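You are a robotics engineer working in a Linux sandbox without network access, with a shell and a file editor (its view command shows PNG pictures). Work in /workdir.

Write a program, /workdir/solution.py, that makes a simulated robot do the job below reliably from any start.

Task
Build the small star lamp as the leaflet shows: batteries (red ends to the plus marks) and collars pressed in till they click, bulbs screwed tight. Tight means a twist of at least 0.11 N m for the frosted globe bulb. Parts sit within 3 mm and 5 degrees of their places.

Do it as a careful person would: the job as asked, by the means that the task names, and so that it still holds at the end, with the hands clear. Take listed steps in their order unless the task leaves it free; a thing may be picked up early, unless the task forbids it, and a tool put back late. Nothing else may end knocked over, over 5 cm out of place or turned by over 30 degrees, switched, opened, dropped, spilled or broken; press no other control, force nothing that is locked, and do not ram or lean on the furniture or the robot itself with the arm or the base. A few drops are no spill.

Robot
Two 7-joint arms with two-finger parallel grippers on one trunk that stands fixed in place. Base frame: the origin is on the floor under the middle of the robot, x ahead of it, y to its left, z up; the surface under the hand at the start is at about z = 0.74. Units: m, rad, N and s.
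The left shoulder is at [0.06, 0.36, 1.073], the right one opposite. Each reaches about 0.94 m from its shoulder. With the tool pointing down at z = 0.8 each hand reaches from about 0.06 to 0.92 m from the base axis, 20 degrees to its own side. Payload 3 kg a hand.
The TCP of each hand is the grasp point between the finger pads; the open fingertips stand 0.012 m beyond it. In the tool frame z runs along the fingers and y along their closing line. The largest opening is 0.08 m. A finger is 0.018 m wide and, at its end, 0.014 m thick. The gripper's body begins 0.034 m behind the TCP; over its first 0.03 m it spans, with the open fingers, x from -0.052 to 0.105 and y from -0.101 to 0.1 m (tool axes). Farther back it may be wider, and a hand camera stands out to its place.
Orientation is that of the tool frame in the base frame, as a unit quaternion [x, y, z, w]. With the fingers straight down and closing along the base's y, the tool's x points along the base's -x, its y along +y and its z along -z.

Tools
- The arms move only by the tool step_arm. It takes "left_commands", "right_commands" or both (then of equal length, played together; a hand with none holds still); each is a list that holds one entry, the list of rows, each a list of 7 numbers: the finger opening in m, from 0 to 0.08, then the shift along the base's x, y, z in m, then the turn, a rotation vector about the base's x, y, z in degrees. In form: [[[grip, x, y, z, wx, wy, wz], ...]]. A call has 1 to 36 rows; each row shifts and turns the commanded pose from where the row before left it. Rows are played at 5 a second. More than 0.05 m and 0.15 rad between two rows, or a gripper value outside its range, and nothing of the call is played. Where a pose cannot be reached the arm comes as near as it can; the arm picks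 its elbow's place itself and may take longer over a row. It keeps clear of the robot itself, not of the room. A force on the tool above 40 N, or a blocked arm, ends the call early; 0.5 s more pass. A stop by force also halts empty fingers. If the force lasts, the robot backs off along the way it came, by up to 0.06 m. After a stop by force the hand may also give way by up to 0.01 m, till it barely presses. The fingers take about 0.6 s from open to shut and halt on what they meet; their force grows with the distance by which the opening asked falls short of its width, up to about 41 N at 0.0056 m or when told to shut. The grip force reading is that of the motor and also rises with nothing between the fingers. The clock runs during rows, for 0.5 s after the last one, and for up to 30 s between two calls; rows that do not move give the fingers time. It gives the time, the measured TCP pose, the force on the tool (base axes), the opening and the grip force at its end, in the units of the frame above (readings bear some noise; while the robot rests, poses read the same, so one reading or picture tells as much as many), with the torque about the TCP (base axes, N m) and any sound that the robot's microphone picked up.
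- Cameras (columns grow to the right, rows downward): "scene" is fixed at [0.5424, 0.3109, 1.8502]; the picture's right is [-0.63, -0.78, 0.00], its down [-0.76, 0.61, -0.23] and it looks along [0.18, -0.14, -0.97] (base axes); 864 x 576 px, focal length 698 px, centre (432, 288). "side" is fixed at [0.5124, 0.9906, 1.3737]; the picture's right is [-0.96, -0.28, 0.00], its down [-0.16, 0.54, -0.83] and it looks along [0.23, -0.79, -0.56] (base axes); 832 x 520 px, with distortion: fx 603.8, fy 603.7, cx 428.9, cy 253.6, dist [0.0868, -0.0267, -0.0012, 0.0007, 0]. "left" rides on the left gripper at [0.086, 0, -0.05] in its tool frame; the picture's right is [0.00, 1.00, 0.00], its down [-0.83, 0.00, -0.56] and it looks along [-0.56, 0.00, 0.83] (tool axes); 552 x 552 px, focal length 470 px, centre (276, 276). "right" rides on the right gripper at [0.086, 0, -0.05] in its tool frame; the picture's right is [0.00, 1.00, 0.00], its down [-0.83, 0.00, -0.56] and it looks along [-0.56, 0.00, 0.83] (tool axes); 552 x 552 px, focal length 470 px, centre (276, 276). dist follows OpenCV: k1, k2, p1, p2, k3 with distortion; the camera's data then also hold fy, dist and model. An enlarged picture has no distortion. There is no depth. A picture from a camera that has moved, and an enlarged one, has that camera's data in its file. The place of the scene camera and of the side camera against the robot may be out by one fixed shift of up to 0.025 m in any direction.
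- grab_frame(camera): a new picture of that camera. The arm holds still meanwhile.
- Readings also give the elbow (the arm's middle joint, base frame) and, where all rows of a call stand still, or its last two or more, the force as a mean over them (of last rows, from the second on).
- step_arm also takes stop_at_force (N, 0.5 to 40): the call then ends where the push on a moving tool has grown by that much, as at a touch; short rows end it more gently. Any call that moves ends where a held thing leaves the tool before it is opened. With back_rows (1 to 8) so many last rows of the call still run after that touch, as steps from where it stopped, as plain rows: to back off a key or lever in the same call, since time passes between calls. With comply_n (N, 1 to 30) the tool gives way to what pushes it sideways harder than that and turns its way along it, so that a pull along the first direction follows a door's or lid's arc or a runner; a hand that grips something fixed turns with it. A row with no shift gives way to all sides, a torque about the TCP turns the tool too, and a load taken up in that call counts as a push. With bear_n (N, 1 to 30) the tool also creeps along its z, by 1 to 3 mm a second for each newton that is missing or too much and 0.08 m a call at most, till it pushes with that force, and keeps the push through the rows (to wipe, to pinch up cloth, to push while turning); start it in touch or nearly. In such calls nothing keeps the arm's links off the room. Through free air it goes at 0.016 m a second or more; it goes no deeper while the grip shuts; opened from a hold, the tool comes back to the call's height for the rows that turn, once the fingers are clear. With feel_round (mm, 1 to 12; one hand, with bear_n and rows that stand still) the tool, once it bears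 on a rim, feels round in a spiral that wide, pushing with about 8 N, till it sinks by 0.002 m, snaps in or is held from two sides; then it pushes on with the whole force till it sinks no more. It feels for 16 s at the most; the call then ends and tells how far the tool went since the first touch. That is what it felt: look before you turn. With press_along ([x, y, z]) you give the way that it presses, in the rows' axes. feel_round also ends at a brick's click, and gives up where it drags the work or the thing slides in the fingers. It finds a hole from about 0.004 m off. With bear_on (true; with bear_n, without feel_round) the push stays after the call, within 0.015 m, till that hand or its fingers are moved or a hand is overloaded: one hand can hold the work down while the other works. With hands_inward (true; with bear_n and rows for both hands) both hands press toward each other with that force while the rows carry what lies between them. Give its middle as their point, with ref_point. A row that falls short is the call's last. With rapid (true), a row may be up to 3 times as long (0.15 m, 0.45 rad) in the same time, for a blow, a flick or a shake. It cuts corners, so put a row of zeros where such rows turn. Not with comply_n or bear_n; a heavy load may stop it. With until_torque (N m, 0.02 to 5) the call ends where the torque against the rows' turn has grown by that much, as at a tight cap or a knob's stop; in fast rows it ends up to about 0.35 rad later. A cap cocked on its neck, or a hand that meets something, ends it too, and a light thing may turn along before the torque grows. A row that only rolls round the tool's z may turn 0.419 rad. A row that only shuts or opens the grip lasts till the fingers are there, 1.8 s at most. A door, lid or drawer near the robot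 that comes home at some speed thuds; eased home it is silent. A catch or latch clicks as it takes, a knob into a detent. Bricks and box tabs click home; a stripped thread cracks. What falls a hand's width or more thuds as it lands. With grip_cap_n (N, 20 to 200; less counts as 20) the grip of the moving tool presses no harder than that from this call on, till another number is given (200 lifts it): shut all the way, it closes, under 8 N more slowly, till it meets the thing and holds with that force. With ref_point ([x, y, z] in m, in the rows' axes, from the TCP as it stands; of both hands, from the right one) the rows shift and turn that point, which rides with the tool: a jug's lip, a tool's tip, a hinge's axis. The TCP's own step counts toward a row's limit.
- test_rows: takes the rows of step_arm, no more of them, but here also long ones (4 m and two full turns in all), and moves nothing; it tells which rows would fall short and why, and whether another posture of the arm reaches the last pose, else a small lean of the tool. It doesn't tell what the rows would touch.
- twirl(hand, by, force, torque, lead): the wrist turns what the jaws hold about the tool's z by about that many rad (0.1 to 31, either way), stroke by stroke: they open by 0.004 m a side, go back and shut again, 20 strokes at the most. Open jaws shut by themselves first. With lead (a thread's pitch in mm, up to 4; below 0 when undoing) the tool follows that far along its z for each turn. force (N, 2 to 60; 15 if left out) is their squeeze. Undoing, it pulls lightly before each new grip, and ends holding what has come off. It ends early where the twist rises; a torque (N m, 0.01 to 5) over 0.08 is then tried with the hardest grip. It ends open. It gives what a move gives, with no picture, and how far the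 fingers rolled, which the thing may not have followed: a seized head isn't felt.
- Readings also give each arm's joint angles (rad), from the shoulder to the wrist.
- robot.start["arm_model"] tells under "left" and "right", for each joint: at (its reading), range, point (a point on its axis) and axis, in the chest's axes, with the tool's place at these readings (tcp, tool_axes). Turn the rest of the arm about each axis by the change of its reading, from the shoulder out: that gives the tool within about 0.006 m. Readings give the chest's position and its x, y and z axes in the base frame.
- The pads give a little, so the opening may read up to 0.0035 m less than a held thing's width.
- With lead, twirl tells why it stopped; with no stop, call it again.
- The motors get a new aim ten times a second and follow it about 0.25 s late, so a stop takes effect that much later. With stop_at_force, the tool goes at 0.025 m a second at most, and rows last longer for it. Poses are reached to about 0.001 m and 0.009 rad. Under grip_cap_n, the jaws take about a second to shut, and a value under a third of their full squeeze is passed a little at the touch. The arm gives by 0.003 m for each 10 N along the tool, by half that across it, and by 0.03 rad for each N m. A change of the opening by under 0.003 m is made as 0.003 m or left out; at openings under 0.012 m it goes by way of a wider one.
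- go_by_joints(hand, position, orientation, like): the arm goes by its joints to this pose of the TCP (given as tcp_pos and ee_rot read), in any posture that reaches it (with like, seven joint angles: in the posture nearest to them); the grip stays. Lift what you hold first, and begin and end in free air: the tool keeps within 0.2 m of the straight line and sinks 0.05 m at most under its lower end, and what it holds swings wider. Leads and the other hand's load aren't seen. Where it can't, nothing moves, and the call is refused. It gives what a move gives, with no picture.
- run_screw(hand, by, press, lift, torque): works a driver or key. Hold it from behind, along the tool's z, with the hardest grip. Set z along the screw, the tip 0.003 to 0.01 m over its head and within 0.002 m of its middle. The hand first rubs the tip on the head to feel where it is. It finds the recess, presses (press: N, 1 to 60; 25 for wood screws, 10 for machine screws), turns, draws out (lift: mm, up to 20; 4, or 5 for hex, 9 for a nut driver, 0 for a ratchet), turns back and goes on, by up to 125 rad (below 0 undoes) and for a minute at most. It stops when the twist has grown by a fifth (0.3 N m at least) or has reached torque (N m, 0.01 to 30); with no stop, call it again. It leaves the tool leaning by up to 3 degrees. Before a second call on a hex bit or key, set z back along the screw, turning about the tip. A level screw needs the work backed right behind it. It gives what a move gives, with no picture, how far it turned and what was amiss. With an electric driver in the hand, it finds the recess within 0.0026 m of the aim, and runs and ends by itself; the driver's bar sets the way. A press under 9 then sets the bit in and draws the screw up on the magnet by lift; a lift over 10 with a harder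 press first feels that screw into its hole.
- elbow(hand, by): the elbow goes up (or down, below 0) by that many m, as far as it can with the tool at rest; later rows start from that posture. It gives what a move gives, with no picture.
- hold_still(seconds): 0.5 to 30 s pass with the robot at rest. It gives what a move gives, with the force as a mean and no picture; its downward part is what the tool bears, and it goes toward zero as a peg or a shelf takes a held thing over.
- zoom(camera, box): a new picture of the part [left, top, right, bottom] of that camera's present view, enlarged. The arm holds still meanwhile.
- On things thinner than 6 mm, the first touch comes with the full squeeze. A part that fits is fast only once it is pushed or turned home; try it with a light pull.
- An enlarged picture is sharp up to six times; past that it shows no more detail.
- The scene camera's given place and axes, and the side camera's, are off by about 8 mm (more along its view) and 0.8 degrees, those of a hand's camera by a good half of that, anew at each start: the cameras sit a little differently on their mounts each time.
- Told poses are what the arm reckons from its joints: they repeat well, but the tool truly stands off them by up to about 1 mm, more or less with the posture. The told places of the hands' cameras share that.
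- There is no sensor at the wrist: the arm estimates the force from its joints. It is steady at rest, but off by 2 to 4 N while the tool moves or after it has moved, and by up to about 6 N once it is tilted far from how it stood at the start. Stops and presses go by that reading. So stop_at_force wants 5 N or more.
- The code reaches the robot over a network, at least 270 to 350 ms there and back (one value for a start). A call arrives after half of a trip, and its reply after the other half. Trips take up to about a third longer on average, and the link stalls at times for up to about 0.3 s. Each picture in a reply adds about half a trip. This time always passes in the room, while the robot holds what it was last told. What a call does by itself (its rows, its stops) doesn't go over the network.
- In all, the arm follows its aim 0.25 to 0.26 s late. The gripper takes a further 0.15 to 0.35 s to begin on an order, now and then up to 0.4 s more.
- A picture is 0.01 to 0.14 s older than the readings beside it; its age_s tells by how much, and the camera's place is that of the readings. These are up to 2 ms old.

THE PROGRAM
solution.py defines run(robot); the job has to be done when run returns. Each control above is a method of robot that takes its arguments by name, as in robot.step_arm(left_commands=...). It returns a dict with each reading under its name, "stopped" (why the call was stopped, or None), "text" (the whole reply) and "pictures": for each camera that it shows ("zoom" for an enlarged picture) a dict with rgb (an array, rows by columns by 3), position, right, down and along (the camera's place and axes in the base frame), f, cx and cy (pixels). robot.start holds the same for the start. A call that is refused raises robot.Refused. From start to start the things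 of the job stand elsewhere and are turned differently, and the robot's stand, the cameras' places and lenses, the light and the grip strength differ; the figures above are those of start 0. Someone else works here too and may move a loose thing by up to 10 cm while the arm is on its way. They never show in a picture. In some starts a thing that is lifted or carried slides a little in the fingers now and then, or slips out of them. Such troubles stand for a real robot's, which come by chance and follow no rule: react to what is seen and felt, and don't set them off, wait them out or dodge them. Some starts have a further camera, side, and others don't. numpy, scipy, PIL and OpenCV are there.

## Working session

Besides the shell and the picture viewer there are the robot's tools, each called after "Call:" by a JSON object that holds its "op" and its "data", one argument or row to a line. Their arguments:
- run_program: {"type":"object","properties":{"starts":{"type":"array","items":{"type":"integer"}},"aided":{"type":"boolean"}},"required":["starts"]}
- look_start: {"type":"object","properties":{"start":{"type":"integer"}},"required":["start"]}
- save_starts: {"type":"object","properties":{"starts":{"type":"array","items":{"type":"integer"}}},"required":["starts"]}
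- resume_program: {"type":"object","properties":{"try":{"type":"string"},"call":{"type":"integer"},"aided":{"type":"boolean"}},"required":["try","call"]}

Start 0 reads:
time_s: 0.0
left_tcp_pos: [0.5508, 0.2431, 1.0565]
left_ee_rot: [0.0, 1.0, 0.0, 0.0]
left_ft_force: [0.0, 0.0, 0.0]
left_torque: [0.0, 0.0, 0.0]
left_opening: 0.0801
left_grip_force: 0.0
left_joint angles: [0.12, -0.112, 0.112, 2.238, 0.014, 1.014, 0.223]
left_elbow: [0.1051, 0.3451, 1.3959]
right_tcp_pos: [0.5778, -0.247, 1.0678]
right_ee_rot: [0.0, 1.0, 0.0, 0.0]
right_ft_force: [0.0, 0.0, 0.0]
right_torque: [0.0, 0.0, 0.0]
right_opening: 0.0801
right_grip_force: 0.1
right_joint angles: [0.131, -0.047, 0.082, 2.135, 0.003, 1.056, 0.211]
right_elbow: [0.1262, -0.3439, 1.393]
chest position: [0.0001, 0.0, 1.073]
chest axes: [[1.0, 0.0, 0.0], [0.0, 1.0, 0.0], [0.0, 0.0, 1.0]]
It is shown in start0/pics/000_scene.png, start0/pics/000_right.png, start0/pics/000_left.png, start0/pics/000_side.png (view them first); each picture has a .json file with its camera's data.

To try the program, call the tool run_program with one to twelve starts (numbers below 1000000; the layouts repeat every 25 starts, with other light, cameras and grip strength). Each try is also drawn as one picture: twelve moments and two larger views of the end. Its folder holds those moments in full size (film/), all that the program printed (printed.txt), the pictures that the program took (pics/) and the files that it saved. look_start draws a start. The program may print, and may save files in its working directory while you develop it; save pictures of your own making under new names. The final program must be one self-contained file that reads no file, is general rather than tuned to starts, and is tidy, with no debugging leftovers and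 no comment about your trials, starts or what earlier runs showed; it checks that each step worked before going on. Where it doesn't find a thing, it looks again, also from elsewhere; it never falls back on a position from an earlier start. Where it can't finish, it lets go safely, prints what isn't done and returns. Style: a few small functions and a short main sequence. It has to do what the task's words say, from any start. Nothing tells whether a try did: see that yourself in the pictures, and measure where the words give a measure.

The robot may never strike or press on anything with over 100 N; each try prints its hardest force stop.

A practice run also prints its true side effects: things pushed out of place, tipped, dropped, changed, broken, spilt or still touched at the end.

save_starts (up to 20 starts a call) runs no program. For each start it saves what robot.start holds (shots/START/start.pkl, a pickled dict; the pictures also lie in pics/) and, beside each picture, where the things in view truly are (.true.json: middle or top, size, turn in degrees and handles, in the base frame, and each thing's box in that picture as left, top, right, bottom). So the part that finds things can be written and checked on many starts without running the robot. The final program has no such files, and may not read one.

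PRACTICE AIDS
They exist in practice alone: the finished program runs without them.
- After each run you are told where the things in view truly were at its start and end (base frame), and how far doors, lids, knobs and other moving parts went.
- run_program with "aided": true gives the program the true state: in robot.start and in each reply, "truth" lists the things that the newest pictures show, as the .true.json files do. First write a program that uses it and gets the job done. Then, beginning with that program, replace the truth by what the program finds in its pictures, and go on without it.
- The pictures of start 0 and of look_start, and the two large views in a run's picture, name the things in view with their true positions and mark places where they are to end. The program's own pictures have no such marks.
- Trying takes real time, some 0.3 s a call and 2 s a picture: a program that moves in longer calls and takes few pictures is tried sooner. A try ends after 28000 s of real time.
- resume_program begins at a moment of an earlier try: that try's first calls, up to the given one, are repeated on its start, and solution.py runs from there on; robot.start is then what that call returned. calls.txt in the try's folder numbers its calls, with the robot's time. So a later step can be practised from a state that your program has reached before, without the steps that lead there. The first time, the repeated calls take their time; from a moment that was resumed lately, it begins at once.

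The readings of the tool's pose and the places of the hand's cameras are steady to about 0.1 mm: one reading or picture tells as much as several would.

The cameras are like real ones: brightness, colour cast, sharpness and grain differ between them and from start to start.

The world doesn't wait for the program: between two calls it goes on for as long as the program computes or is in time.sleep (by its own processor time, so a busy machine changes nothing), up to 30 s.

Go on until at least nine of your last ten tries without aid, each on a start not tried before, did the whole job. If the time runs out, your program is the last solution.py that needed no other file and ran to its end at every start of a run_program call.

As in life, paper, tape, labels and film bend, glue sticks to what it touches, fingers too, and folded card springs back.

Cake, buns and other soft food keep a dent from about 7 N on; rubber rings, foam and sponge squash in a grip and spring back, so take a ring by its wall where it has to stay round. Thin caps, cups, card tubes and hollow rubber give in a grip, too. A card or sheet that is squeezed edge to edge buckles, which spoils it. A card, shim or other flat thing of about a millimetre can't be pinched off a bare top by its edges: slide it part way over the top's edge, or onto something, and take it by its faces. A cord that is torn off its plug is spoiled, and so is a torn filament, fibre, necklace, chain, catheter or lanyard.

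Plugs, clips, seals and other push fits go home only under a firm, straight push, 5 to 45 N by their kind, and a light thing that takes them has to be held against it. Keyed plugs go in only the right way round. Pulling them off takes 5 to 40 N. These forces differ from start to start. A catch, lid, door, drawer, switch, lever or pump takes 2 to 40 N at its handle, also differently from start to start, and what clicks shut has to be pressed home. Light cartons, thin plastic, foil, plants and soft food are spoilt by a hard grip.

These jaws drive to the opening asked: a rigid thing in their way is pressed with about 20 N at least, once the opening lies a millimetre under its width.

```bash
cd /workdir; ls -laR . | head -60; nproc; free -g; python3 -c "import numpy, scipy, cv2, PIL, sys; print(sys.version, numpy.__version__, scipy.__version__, cv2.__version__, PIL.__version__)"
```

```text
.:
total 16
drwxr-xr-x  4 agent agent 4096 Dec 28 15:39 .
drwxr-xr-x 22 root  root  4096 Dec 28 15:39 ..
drwxr-xr-x  2 agent agent 4096 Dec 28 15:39 pics
drwxr-xr-x  3 agent agent 4096 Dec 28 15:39 start0

./pics:
total 8
drwxr-xr-x 2 agent agent 4096 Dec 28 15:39 .
drwxr-xr-x 4 agent agent 4096 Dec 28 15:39 ..

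./start0:
total 12
drwxr-xr-x 3 agent agent 4096 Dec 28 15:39 .
drwxr-xr-x 4 agent agent 4096 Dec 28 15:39 ..
drwxr-xr-x 2 agent agent 4096 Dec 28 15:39 pics

./start0/pics:
total 2180
drwxr-xr-x 2 agent agent   4096 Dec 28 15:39 .
drwxr-xr-x 3 agent agent   4096 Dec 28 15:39 ..
-rw-r--r-- 1 agent agent    196 Jan  1  1970 000_left.json
-rw-r--r-- 1 agent agent 403905 Jan  1  1970 000_left.png
-rw-r--r-- 1 agent agent    198 Jan  1  1970 000_right.json
-rw-r--r-- 1 agent agent 387131 Jan  1  1970 000_right.png
-rw-r--r-- 1 agent agent    197 Jan  1  1970 000_scene.json
-rw-r--r-- 1 agent agent 753556 Jan  1  1970 000_scene.png
-rw-r--r-- 1 agent agent    277 Jan  1  1970 000_side.json
-rw-r--r-- 1 agent agent 657292 Jan  1  1970 000_side.png
2
               total        used        free      shared  buff/cache   available
Mem:               3           0           3           0           0           3
Swap:              0           0           0
3.13.15 (main, Aug  5 2026, 12:25:43) [GCC 15.3.0] 2.3.5 1.16.1 4.12.0 12.3.0
```

View /workdir/start0/pics/000_scene.png

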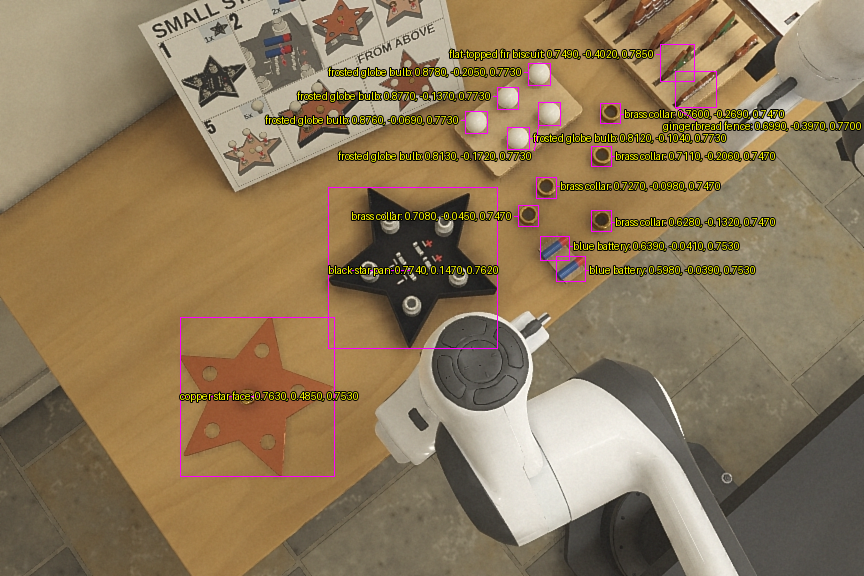

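View /workdir/start0/pics/000_right.png

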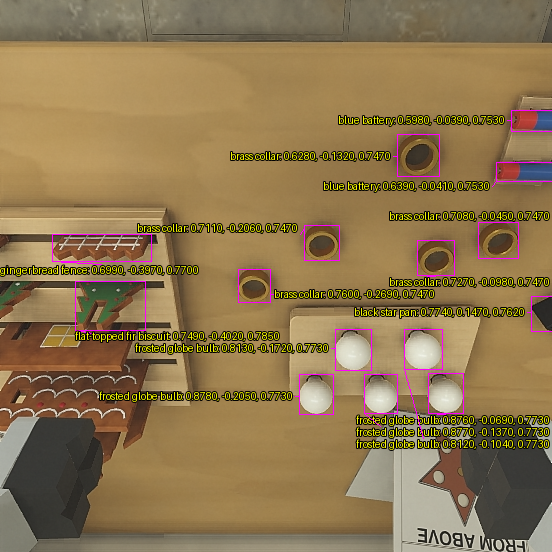

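View /workdir/start0/pics/000_left.png

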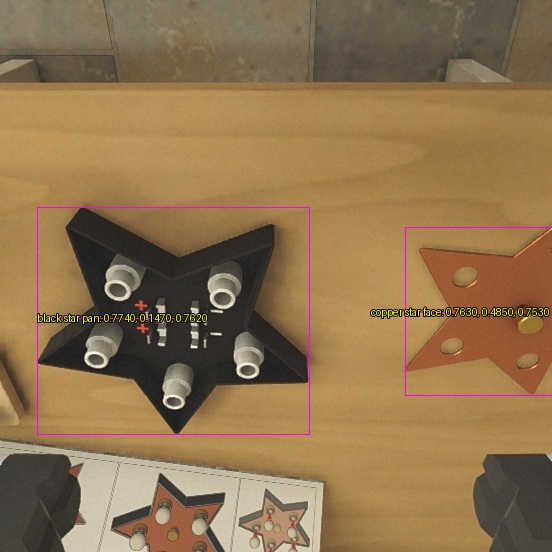

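View /workdir/start0/pics/000_side.png

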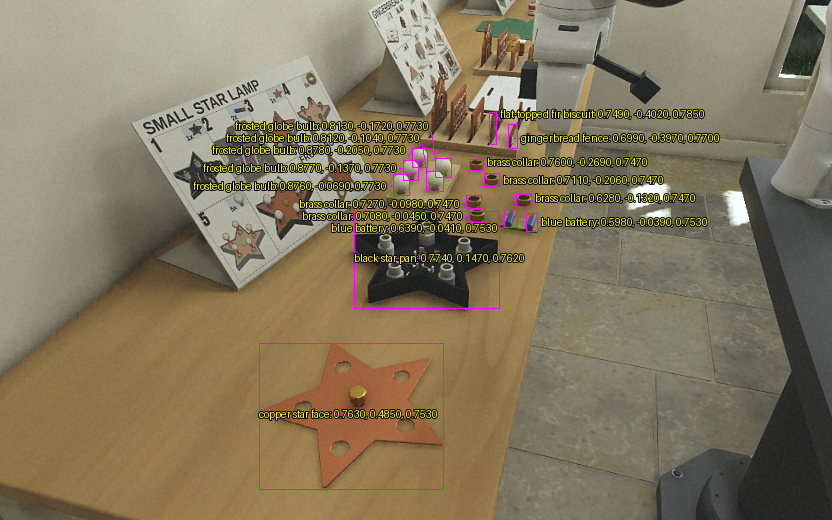

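Call:
{"op": "save_starts", "data": {
  "starts": [0,1,2,3,4,5,6,7,8,9,10,11]
}}

```text
shots/0: start.pkl, pics/000_scene.true.json, pics/000_right.true.json, pics/000_left.true.json, pics/000_side.true.json
shots/1: start.pkl, pics/000_scene.true.json, pics/000_right.true.json, pics/000_left.true.json, pics/000_side.true.json
shots/2: start.pkl, pics/000_scene.true.json, pics/000_right.true.json, pics/000_left.true.json, pics/000_side.true.json
shots/3: start.pkl, pics/000_scene.true.json, pics/000_right.true.json, pics/000_left.true.json, pics/000_side.true.json
shots/4: start.pkl, pics/000_scene.true.json, pics/000_right.true.json, pics/000_left.true.json, pics/000_side.true.json
shots/5: start.pkl, pics/000_scene.true.json, pics/000_right.true.json, pics/000_left.true.json, pics/000_side.true.json
shots/6: start.pkl, pics/000_scene.true.json, pics/000_right.true.json, pics/000_left.true.json, pics/000_side.true.json
shots/7: start.pkl, pics/000_scene.true.json, pics/000_right.true.json, pics/000_left.true.json, pics/000_side.true.json
shots/8: start.pkl, pics/000_scene.true.json, pics/000_right.true.json, pics/000_left.true.json, pics/000_side.true.json
shots/9: start.pkl, pics/000_scene.true.json, pics/000_right.true.json, pics/000_left.true.json, pics/000_side.true.json
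shots/10: start.pkl, pics/000_scene.true.json, pics/000_right.true.json, pics/000_left.true.json, pics/000_side.true.json
shots/11: start.pkl, pics/000_scene.true.json, pics/000_right.true.json, pics/000_left.true.json, pics/000_side.true.json
```

```bash
cd /workdir; cat start0/pics/*.json
```

```text
{"position": [0.4648, 0.2432, 1.1076], "right": [0.0001, 1.0, -0.0013], "down": [0.8263, 0.0007, 0.5632], "along": [0.5632, -0.0011, -0.8263], "f": 470.1, "cx": 276.0, "cy": 276.0, "age_s": 0.073}{"position": [0.4921, -0.2456, 1.1176], "right": [-0.0004, 1.0, -0.0016], "down": [0.8268, 0.0012, 0.5626], "along": [0.5626, -0.0011, -0.8268], "f": 470.1, "cx": 276.0, "cy": 276.0, "age_s": 0.099}{"position": [0.5424, 0.3109, 1.8502], "right": [-0.6272, -0.7789, 0.0], "down": [-0.7582, 0.6105, -0.229], "along": [0.1784, -0.1436, -0.9734], "f": 697.6, "cx": 432.0, "cy": 288.0, "age_s": 0.08}{"position": [0.5124, 0.9906, 1.3737], "right": [-0.9591, -0.283, 0.0], "down": [-0.1593, 0.5398, -0.8266], "along": [0.2339, -0.7928, -0.5628], "f": 603.8, "cx": 428.9, "cy": 253.6, "fy": 603.7, "dist": [0.0868, -0.0267, -0.0012, 0.0007, 0], "model": "radial", "age_s": 0.066}
```

```bash
cd /workdir; ls shots/1 shots/1/pics; cat shots/0/pics/000_scene.true.json; python3 - <<'E'
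import pickle
d=pickle.load(open('shots/0/start.pkl','rb'))
for k,v in d.items():
    if k=='pictures':
        for c,p in v.items(): print(c,{a:(b if a!='rgb' else b.shape) for a,b in p.items()})
    else: print(k,repr(v))
E
```

```text
shots/1:
pics
start.pkl

shots/1/pics:
000_left.json
000_left.png
000_left.true.json
000_right.json
000_right.png
000_right.true.json
000_scene.json
000_scene.png
000_scene.true.json
000_side.json
000_side.png
000_side.true.json
{"time_s": 0.0, "things": [{"name": "black star pan", "centre": [0.774, 0.147, 0.762], "size": [0.263, 0.25, 0.045], "yaw": -96.0, "tilt": 0, "foot_top_z": [0.74, 0.785], "box": [328, 187, 497, 348]}, {"name": "copper star face", "centre": [0.763, 0.485, 0.753], "size": [0.246, 0.234, 0.025], "yaw": -68.0, "tilt": 0, "foot_top_z": [0.74, 0.765], "box": [180, 317, 334, 476]}, {"name": "blue battery", "centre": [0.598, -0.039, 0.753], "size": [0.05, 0.014, 0.015], "yaw": -92.0, "tilt": 4, "foot_top_z": [0.745, 0.761], "box": [556, 256, 585, 281]}, {"name": "blue battery", "centre": [0.639, -0.041, 0.753], "size": [0.05, 0.014, 0.015], "yaw": -91.0, "tilt": 5, "foot_top_z": [0.745, 0.761], "box": [540, 236, 569, 260]}, {"name": "brass collar", "centre": [0.708, -0.045, 0.747], "size": [0.031, 0.031, 0.014], "yaw": -114.0, "tilt": 0, "foot_top_z": [0.74, 0.754], "box": [518, 205, 538, 226]}, {"name": "brass collar", "centre": [0.727, -0.098, 0.747], "size": [0.031, 0.031, 0.014], "yaw": -84.0, "tilt": 0, "foot_top_z": [0.74, 0.754], "box": [536, 177, 556, 198]}, {"name": "brass collar", "centre": [0.711, -0.206, 0.747], "size": [0.031, 0.031, 0.014], "yaw": -89.0, "tilt": 0, "foot_top_z": [0.74, 0.754], "box": [591, 146, 611, 166]}, {"name": "brass collar", "centre": [0.628, -0.132, 0.747], "size": [0.031, 0.031, 0.014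], "yaw": -114.0, "tilt": 0, "foot_top_z": [0.74, 0.754], "box": [591, 210, 611, 231]}, {"name": "brass collar", "centre": [0.76, -0.269, 0.747], "size": [0.031, 0.031, 0.014], "yaw": -68.0, "tilt": 0, "foot_top_z": [0.74, 0.754], "box": [600, 103, 620, 123]}, {"name": "frosted globe bulb", "centre": [0.876, -0.069, 0.773], "size": [0.035, 0.035, 0.056], "yaw": -89.0, "tilt": 0, "foot_top_z": [0.745, 0.8], "box": [465, 111, 487, 133]}, {"name": "frosted globe bulb", "centre": [0.877, -0.137, 0.773], "size": [0.035, 0.035, 0.056], "yaw": -89.0, "tilt": 0, "foot_top_z": [0.745, 0.8], "box": [497, 87, 518, 109]}, {"name": "frosted globe bulb", "centre": [0.878, -0.205, 0.773], "size": [0.035, 0.035, 0.056], "yaw": -89.0, "tilt": 0, "foot_top_z": [0.745, 0.8], "box": [528, 63, 550, 85]}, {"name": "frosted globe bulb", "centre": [0.812, -0.104, 0.773], "size": [0.035, 0.035, 0.056], "yaw": -89.0, "tilt": 0, "foot_top_z": [0.745, 0.8], "box": [507, 127, 529, 149]}, {"name": "frosted globe bulb", "centre": [0.813, -0.172, 0.773], "size": [0.035, 0.035, 0.056], "yaw": -89.0, "tilt": 0, "foot_top_z": [0.745, 0.8], "box": [538, 102, 560, 125]}, {"name": "gingerbread fence", "centre": [0.699, -0.397, 0.77], "size": [0.075, 0.007, 0.045], "yaw": -90.0, "tilt": 0, "foot_top_z": [0.748, 0.793], "box": [675, 71, 716, 107]}, {"name": "flat-topped fir biscuit", "centre": [0.749, -0.402, 0.785], "size": [0.06, 0.007, 0.075], "yaw": -90.0, "tilt": 0, "foot_top_z": [0.748, 0.823], "box": [660, 44, 694, 81]}]}stopped None
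text 'time_s: 0.0\nleft_tcp_pos: [0.5508, 0.2431, 1.0565]\nleft_ee_rot: [0.0, 1.0, 0.0, 0.0]\nleft_ft_force: [0.0, 0.0, 0.0]\nleft_torque: [0.0, 0.0, 0.0]\nleft_opening: 0.0801\nleft_grip_force: 0.0\nleft_joint angles: [0.12, -0.112, 0.112, 2.238, 0.014, 1.014, 0.223]\nleft_elbow: [0.1051, 0.3451, 1.3959]\nright_tcp_pos: [0.5778, -0.247, 1.0678]\nright_ee_rot: [0.0, 1.0, 0.0, 0.0]\nright_ft_force: [0.0, 0.0, 0.0]\nright_torque: [0.0, 0.0, 0.0]\nright_opening: 0.0801\nright_grip_force: 0.1\nright_joint angles: [0.131, -0.047, 0.082, 2.135, 0.003, 1.056, 0.211]\nright_elbow: [0.1262, -0.3439, 1.393]\nchest position: [0.0001, 0.0, 1.073]\nchest axes: [[1.0, 0.0, 0.0], [0.0, 1.0, 0.0], [0.0, 0.0, 1.0]]'
time_s 0.0
left_tcp_pos [0.5508, 0.2431, 1.0565]
left_ee_rot [0.0, 1.0, 0.0, 0.0]
left_ft_force [0.0, 0.0, 0.0]
left_torque [0.0, 0.0, 0.0]
left_opening 0.0801
left_grip_force 0.0
left_joint angles [0.12, -0.112, 0.112, 2.238, 0.014, 1.014, 0.223]
left_elbow [0.1051, 0.3451, 1.3959]
right_tcp_pos [0.5778, -0.247, 1.0678]
right_ee_rot [0.0, 1.0, 0.0, 0.0]
right_ft_force [0.0, 0.0, 0.0]
right_torque [0.0, 0.0, 0.0]
right_opening 0.0801
right_grip_force 0.1
right_joint angles [0.131, -0.047, 0.082, 2.135, 0.003, 1.056, 0.211]
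right_elbow [0.1262, -0.3439, 1.393]
chest position [0.0001, 0.0, 1.073]
chest axes [[1.0, 0.0, 0.0], [0.0, 1.0, 0.0], [0.0, 0.0, 1.0]]
scene {'position': array([0.5424, 0.3109, 1.8502]), 'right': array([-0.6272, -0.7789,  0.    ]), 'down': array([-0.7582,  0.6105, -0.229 ]), 'along': array([ 0.1784, -0.1436, -0.9734]), 'f': 697.6, 'cx': 432.0, 'cy': 288.0, 'age_s': 0.08, 'rgb': (576, 864, 3)}
right {'position': array([ 0.4921, -0.2456,  1.1176]), 'right': array([-4.0e-04,  1.0e+00, -1.6e-03]), 'down': array([0.8268, 0.0012, 0.5626]), 'along': array([ 0.5626, -0.0011, -0.8268]), 'f': 470.1, 'cx': 276.0, 'cy': 276.0, 'age_s': 0.099, 'rgb': (552, 552, 3)}
left {'position': array([0.4648, 0.2432, 1.1076]), 'right': array([ 1.0e-04,  1.0e+00, -1.3e-03]), 'down': array([8.263e-01, 7.000e-04, 5.632e-01]), 'along': array([ 0.5632, -0.0011, -0.8263]), 'f': 470.1, 'cx': 276.0, 'cy': 276.0, 'age_s': 0.073, 'rgb': (552, 552, 3)}
side {'position': array([0.5124, 0.9906, 1.3737]), 'right': array([-0.9591, -0.283 ,  0.    ]), 'down': array([-0.1593,  0.5398, -0.8266]), 'along': array([ 0.2339, -0.7928, -0.5628]), 'f': 603.8, 'cx': 428.9, 'cy': 253.6, 'fy': 603.7, 'dist': array([ 0.0868, -0.0267, -0.0012,  0.0007,  0.    ]), 'model': 'radial', 'age_s': 0.066, 'rgb': (520, 832, 3)}
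arm_model {'left': {'at': [0.12043, -0.11205, 0.111, 2.23821, 0.01466, 1.01439, 0.2227], 'range': [[-2.86234, 2.86234], [-1.72788, 1.72788], [-2.86234, 2.86234], [0.10472, 3.03687], [-2.86234, 2.86234], [-0.57596, 3.12414], [-3.64774, 2.07694]], 'point': [[0.06, 0.36, 0.0], [0.06, 0.36, 0.0], [0.0249, 0.3642, 0.314], [0.1047, 0.3454, 0.3232], [0.465, 0.2625, 0.1905], [0.465, 0.2625, 0.1905], [0.5508, 0.243, 0.0835]], 'axis': [[0.0, 0.0, -1.0], [0.1201, 0.9928, 0.0], [0.1109, -0.0134, -0.9937], [0.2286, 0.9734, 0.0124], [-0.8283, 0.1878, 0.5279], [0.2211, 0.9752, 0.0], [-0.0002, 0.0001, 1.0]], 'slides': [False, False, False, False, False, False, False], 'tcp': [0.5509, 0.243, -0.0165], 'tool_axes': [[-1.0, 0.0002, -0.0002], [0.0002, 1.0, -0.0001], [0.0002, -0.0001, -1.0]]}, 'right': {'at': [0.13142, -0.048, 0.08238, 2.13454, 0.00401, 1.05523, 0.21171], 'range': [[-2.86234, 2.86234], [-1.72788, 1.72788], [-2.86234, 2.86234], [0.10472, 3.03687], [-2.86234, 2.86234], [-0.57596, 3.12414], [-3.64774, 2.07694]], 'point': [[0.06, -0.36, 0.0], [0.06, -0.36, 0.0], [0.045, -0.362, 0.3156], [0.1255, -0.3445, 0.3196], [0.4918, -0.2655, 0.2019], [0.4918, -0.2655, 0.2019], [0.5778, -0.247, 0.0949]], 'axis': [[0.0, 0.0, 1.0], [-0.131, 0.9914, 0.0], [-0.0475, -0.0063, 0.9989], [-0.212, 0.9773, -0.0039], [0.8505, 0.1825, -0.4934], [-0.2101, 0.9777, -0.0004], [-0.0002, -0.0004, -1.0]], 'slides': [False, False, False, False, False, False, False], 'tcp': [0.5778, -0.2471, -0.0051], 'tool_axes': [[-1.0, 0.0, 0.0002], [0.0, 1.0, -0.0004], [-0.0002, -0.0004, -1.0]]}}
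```

```bash
cd /workdir; mkdir -p view; python3 - <<'E'
from PIL import Image
import os
for name,rng in (('a',range(0,6)),('b',range(6,12))):
    W=Image.new('RGB',(864*2,576*3))
    for i,s in enumerate(rng):
        W.paste(Image.open(f'shots/{s}/pics/000_scene.png'),((i%2)*864,(i//2)*576))
    W.save(f'view/scenes_{name}.png')
E
```

```text
(no output)
```

View /workdir/view/scenes_a.png

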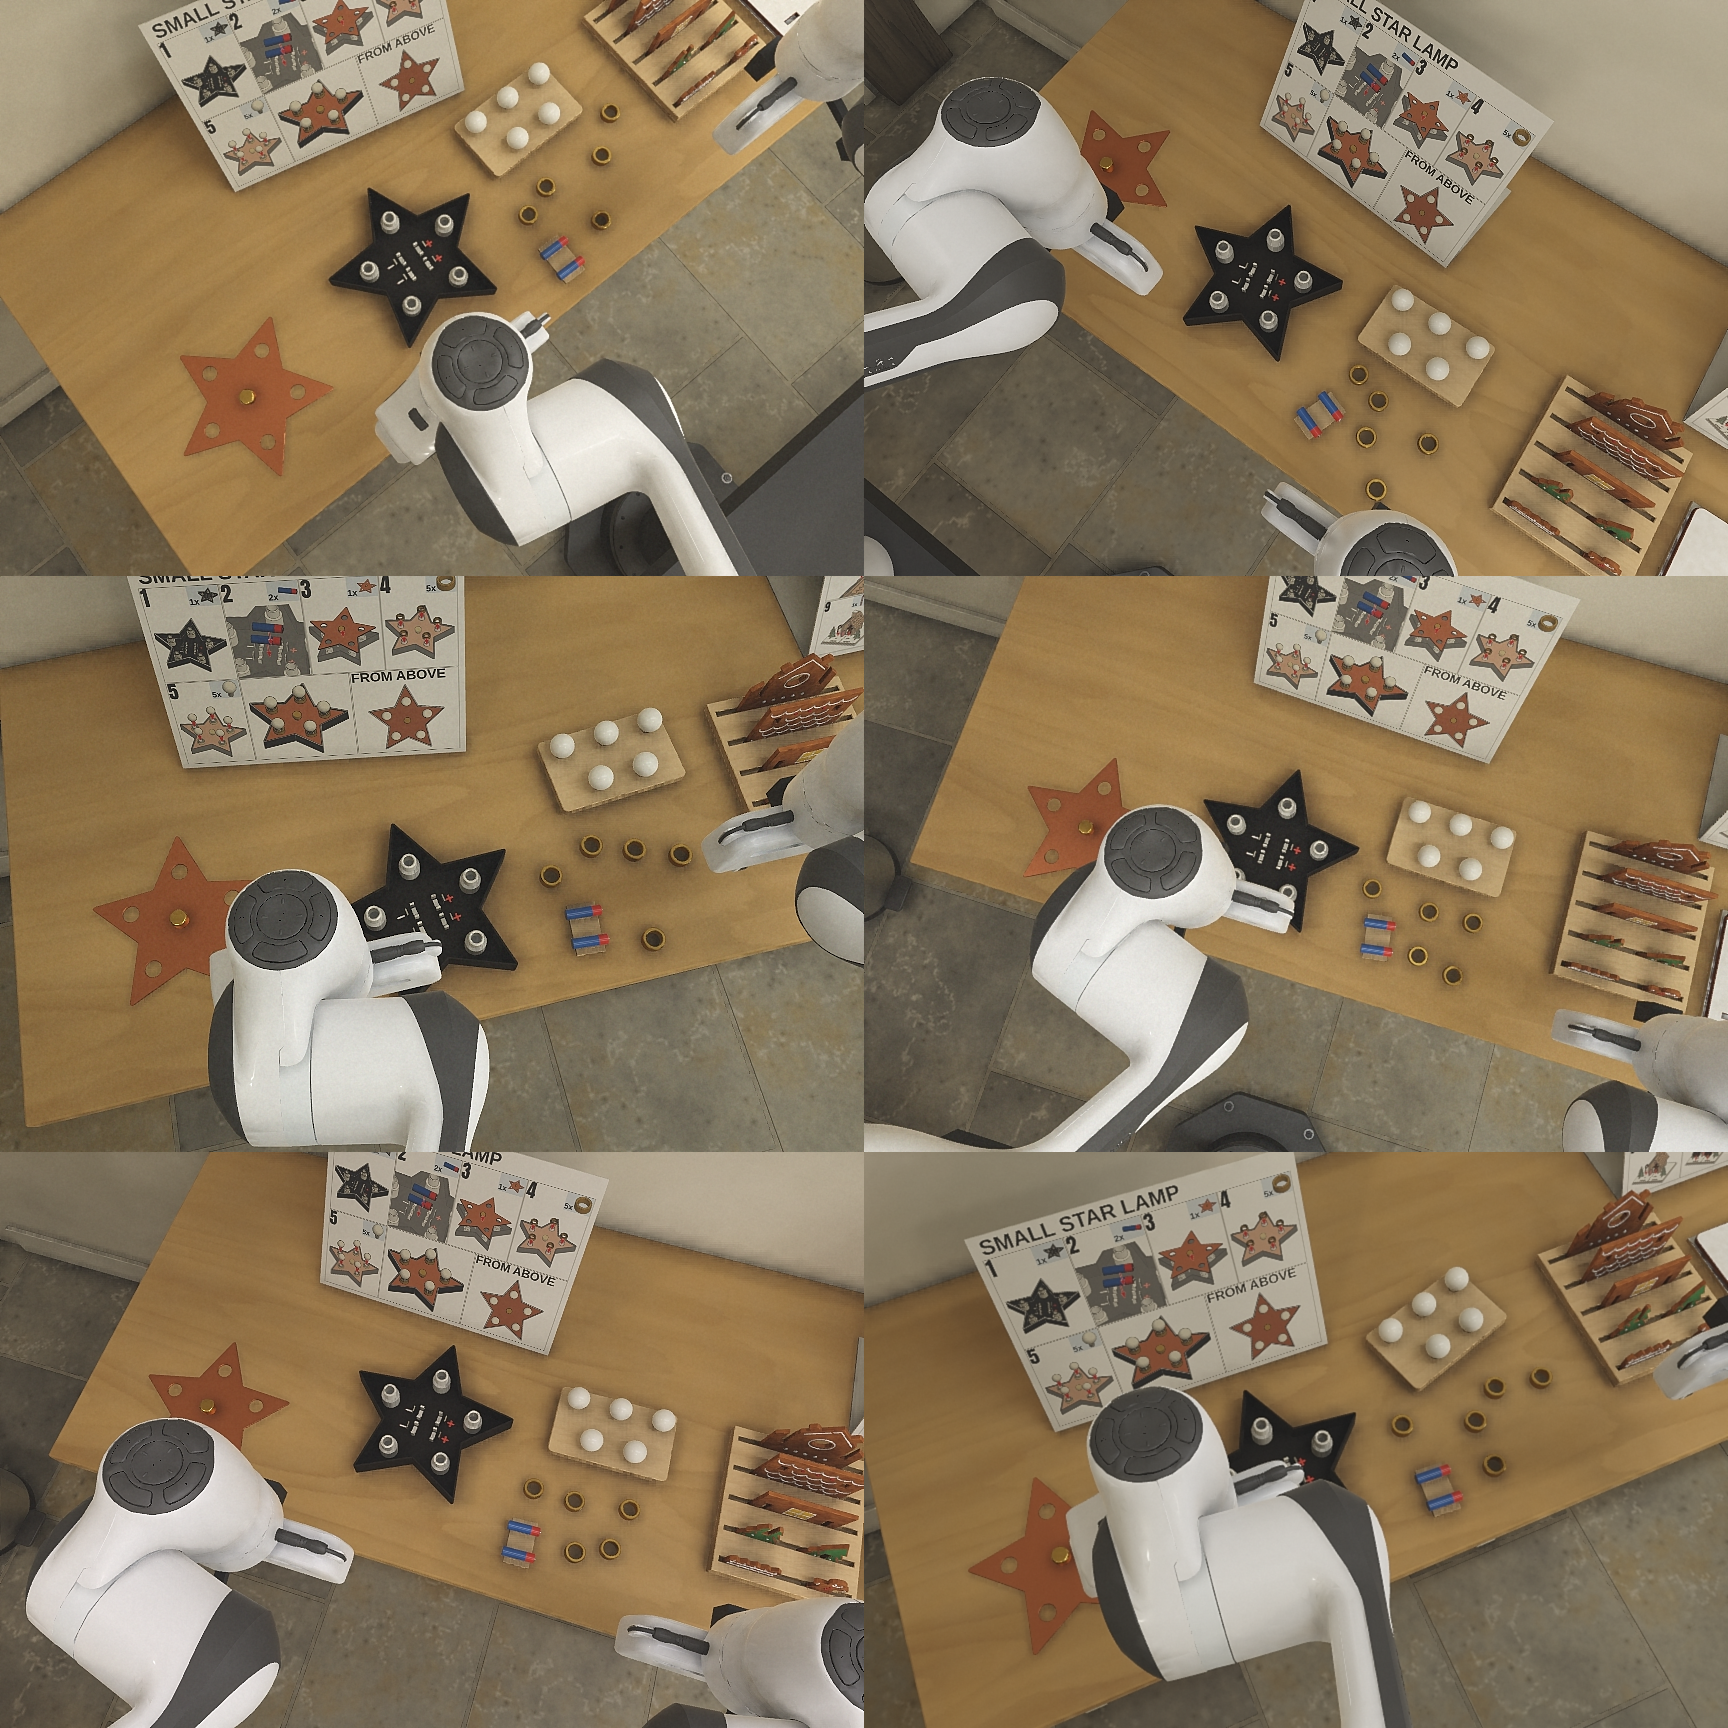

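View /workdir/view/scenes_b.png

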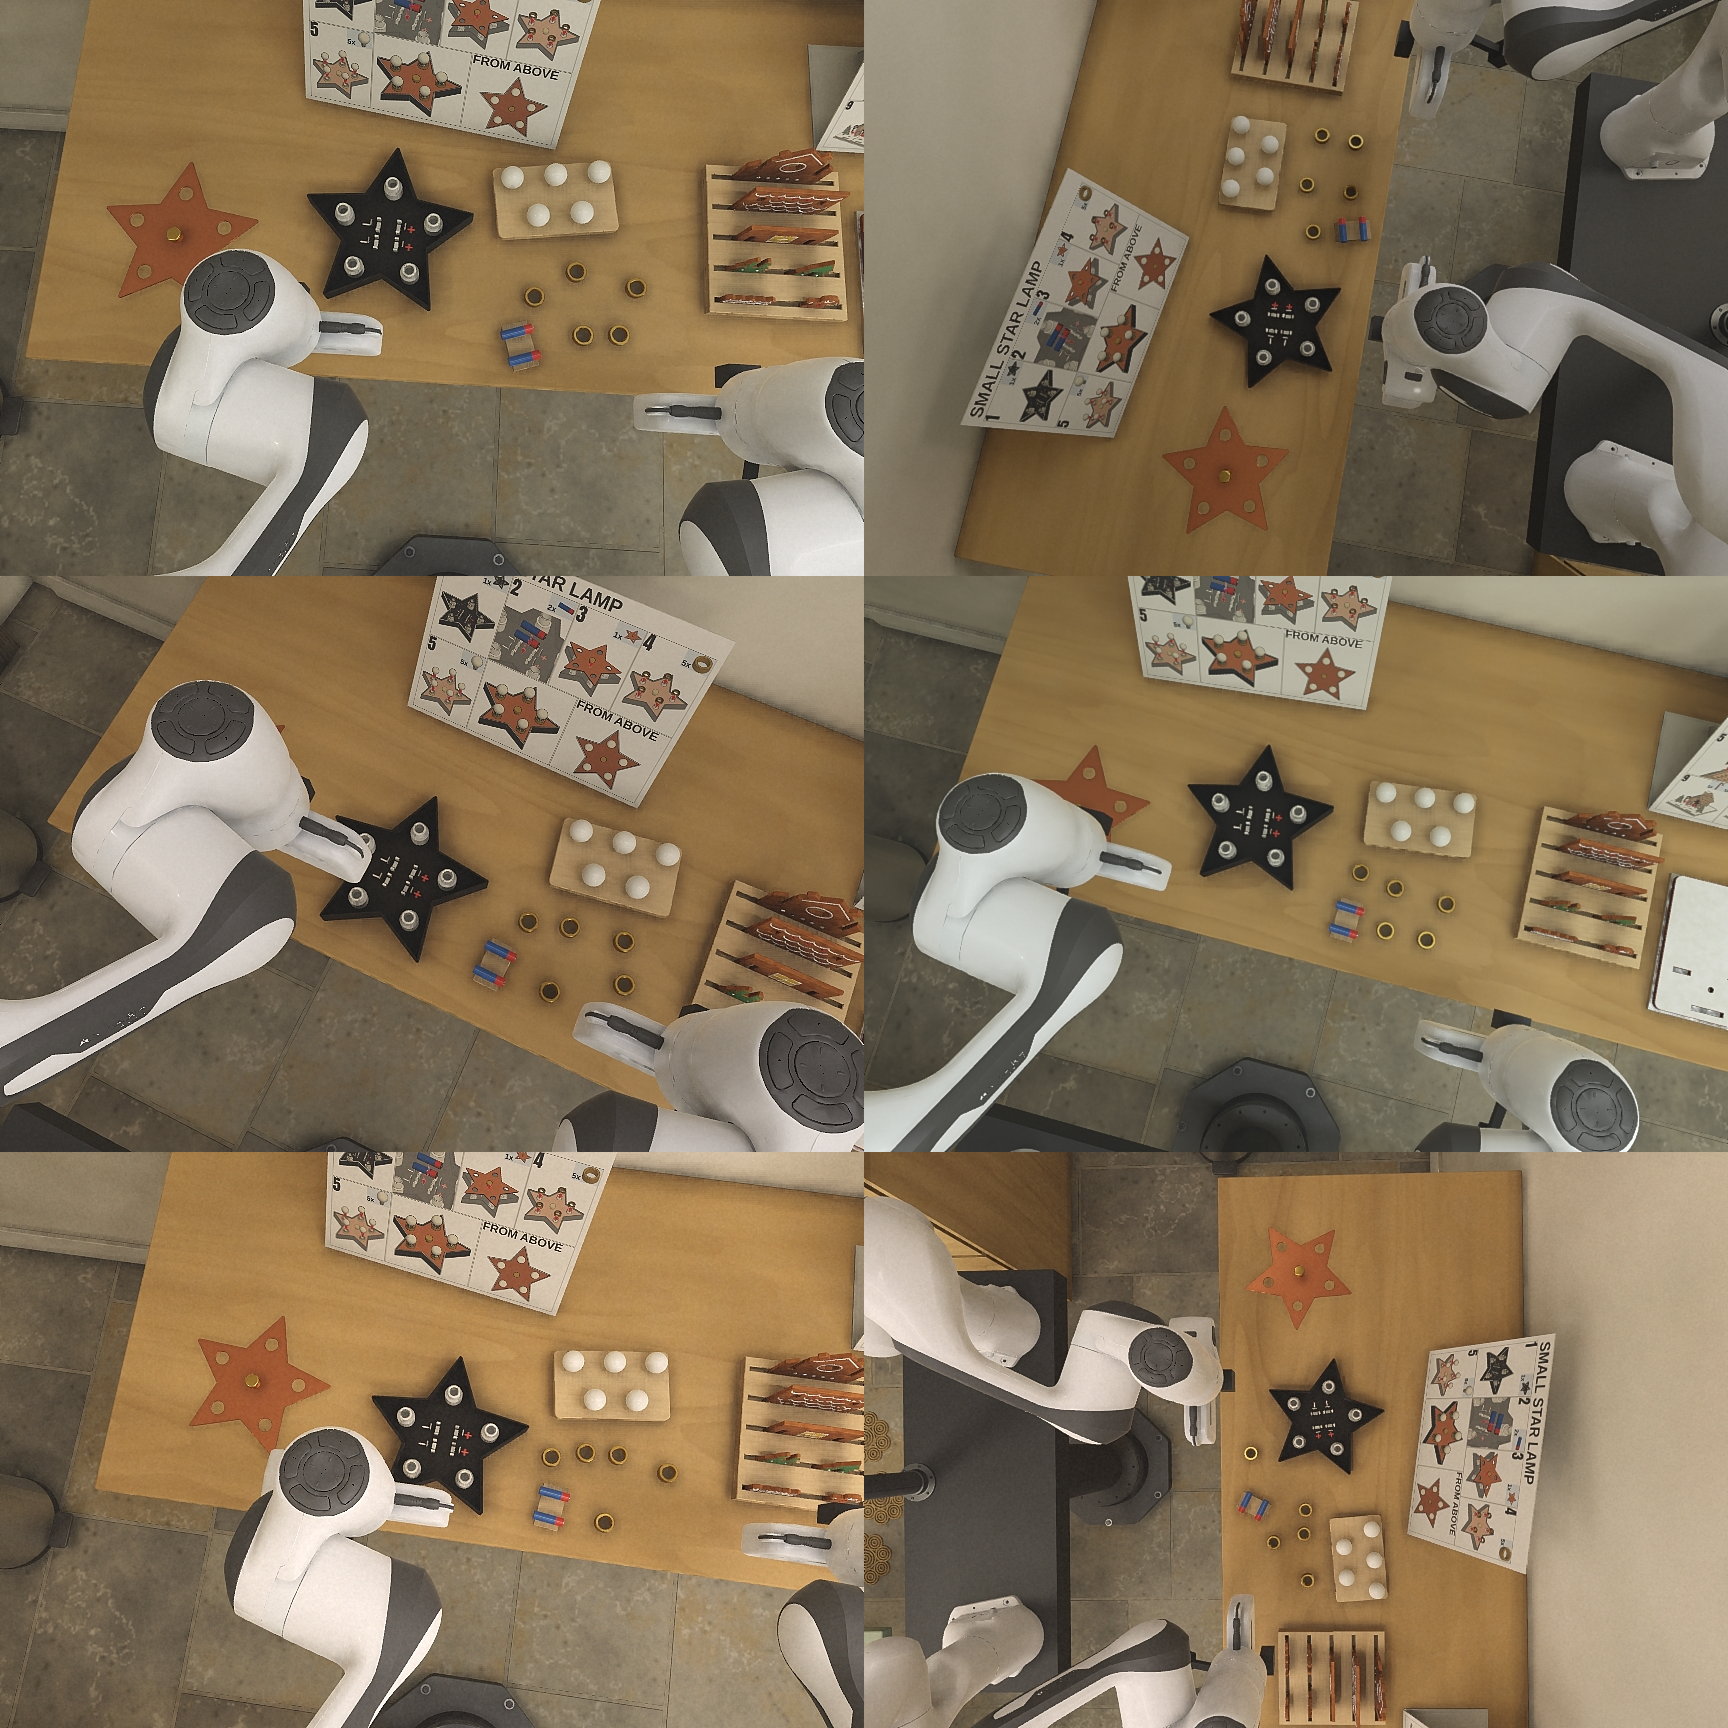

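Call:
{"op": "save_starts", "data": {
  "starts": [12,13,14,15,16,17,18,19,20,21,22,23,24]
}}

```text
shots/12: start.pkl, pics/000_scene.true.json, pics/000_right.true.json, pics/000_left.true.json, pics/000_side.true.json
shots/13: start.pkl, pics/000_scene.true.json, pics/000_right.true.json, pics/000_left.true.json, pics/000_side.true.json
shots/14: start.pkl, pics/000_scene.true.json, pics/000_right.true.json, pics/000_left.true.json, pics/000_side.true.json
shots/15: start.pkl, pics/000_scene.true.json, pics/000_right.true.json, pics/000_left.true.json, pics/000_side.true.json
shots/16: start.pkl, pics/000_scene.true.json, pics/000_right.true.json, pics/000_left.true.json, pics/000_side.true.json
shots/17: start.pkl, pics/000_scene.true.json, pics/000_right.true.json, pics/000_left.true.json, pics/000_side.true.json
shots/18: start.pkl, pics/000_scene.true.json, pics/000_right.true.json, pics/000_left.true.json, pics/000_side.true.json
shots/19: start.pkl, pics/000_scene.true.json, pics/000_right.true.json, pics/000_left.true.json, pics/000_side.true.json
shots/20: start.pkl, pics/000_scene.true.json, pics/000_right.true.json, pics/000_left.true.json, pics/000_side.true.json
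shots/21: start.pkl, pics/000_scene.true.json, pics/000_right.true.json, pics/000_left.true.json, pics/000_side.true.json
shots/22: start.pkl, pics/000_scene.true.json, pics/000_right.true.json, pics/000_left.true.json, pics/000_side.true.json
shots/23: start.pkl, pics/000_scene.true.json, pics/000_right.true.json, pics/000_left.true.json, pics/000_side.true.json
shots/24: start.pkl, pics/000_scene.true.json, pics/000_right.true.json, pics/000_left.true.json, pics/000_side.true.json
```

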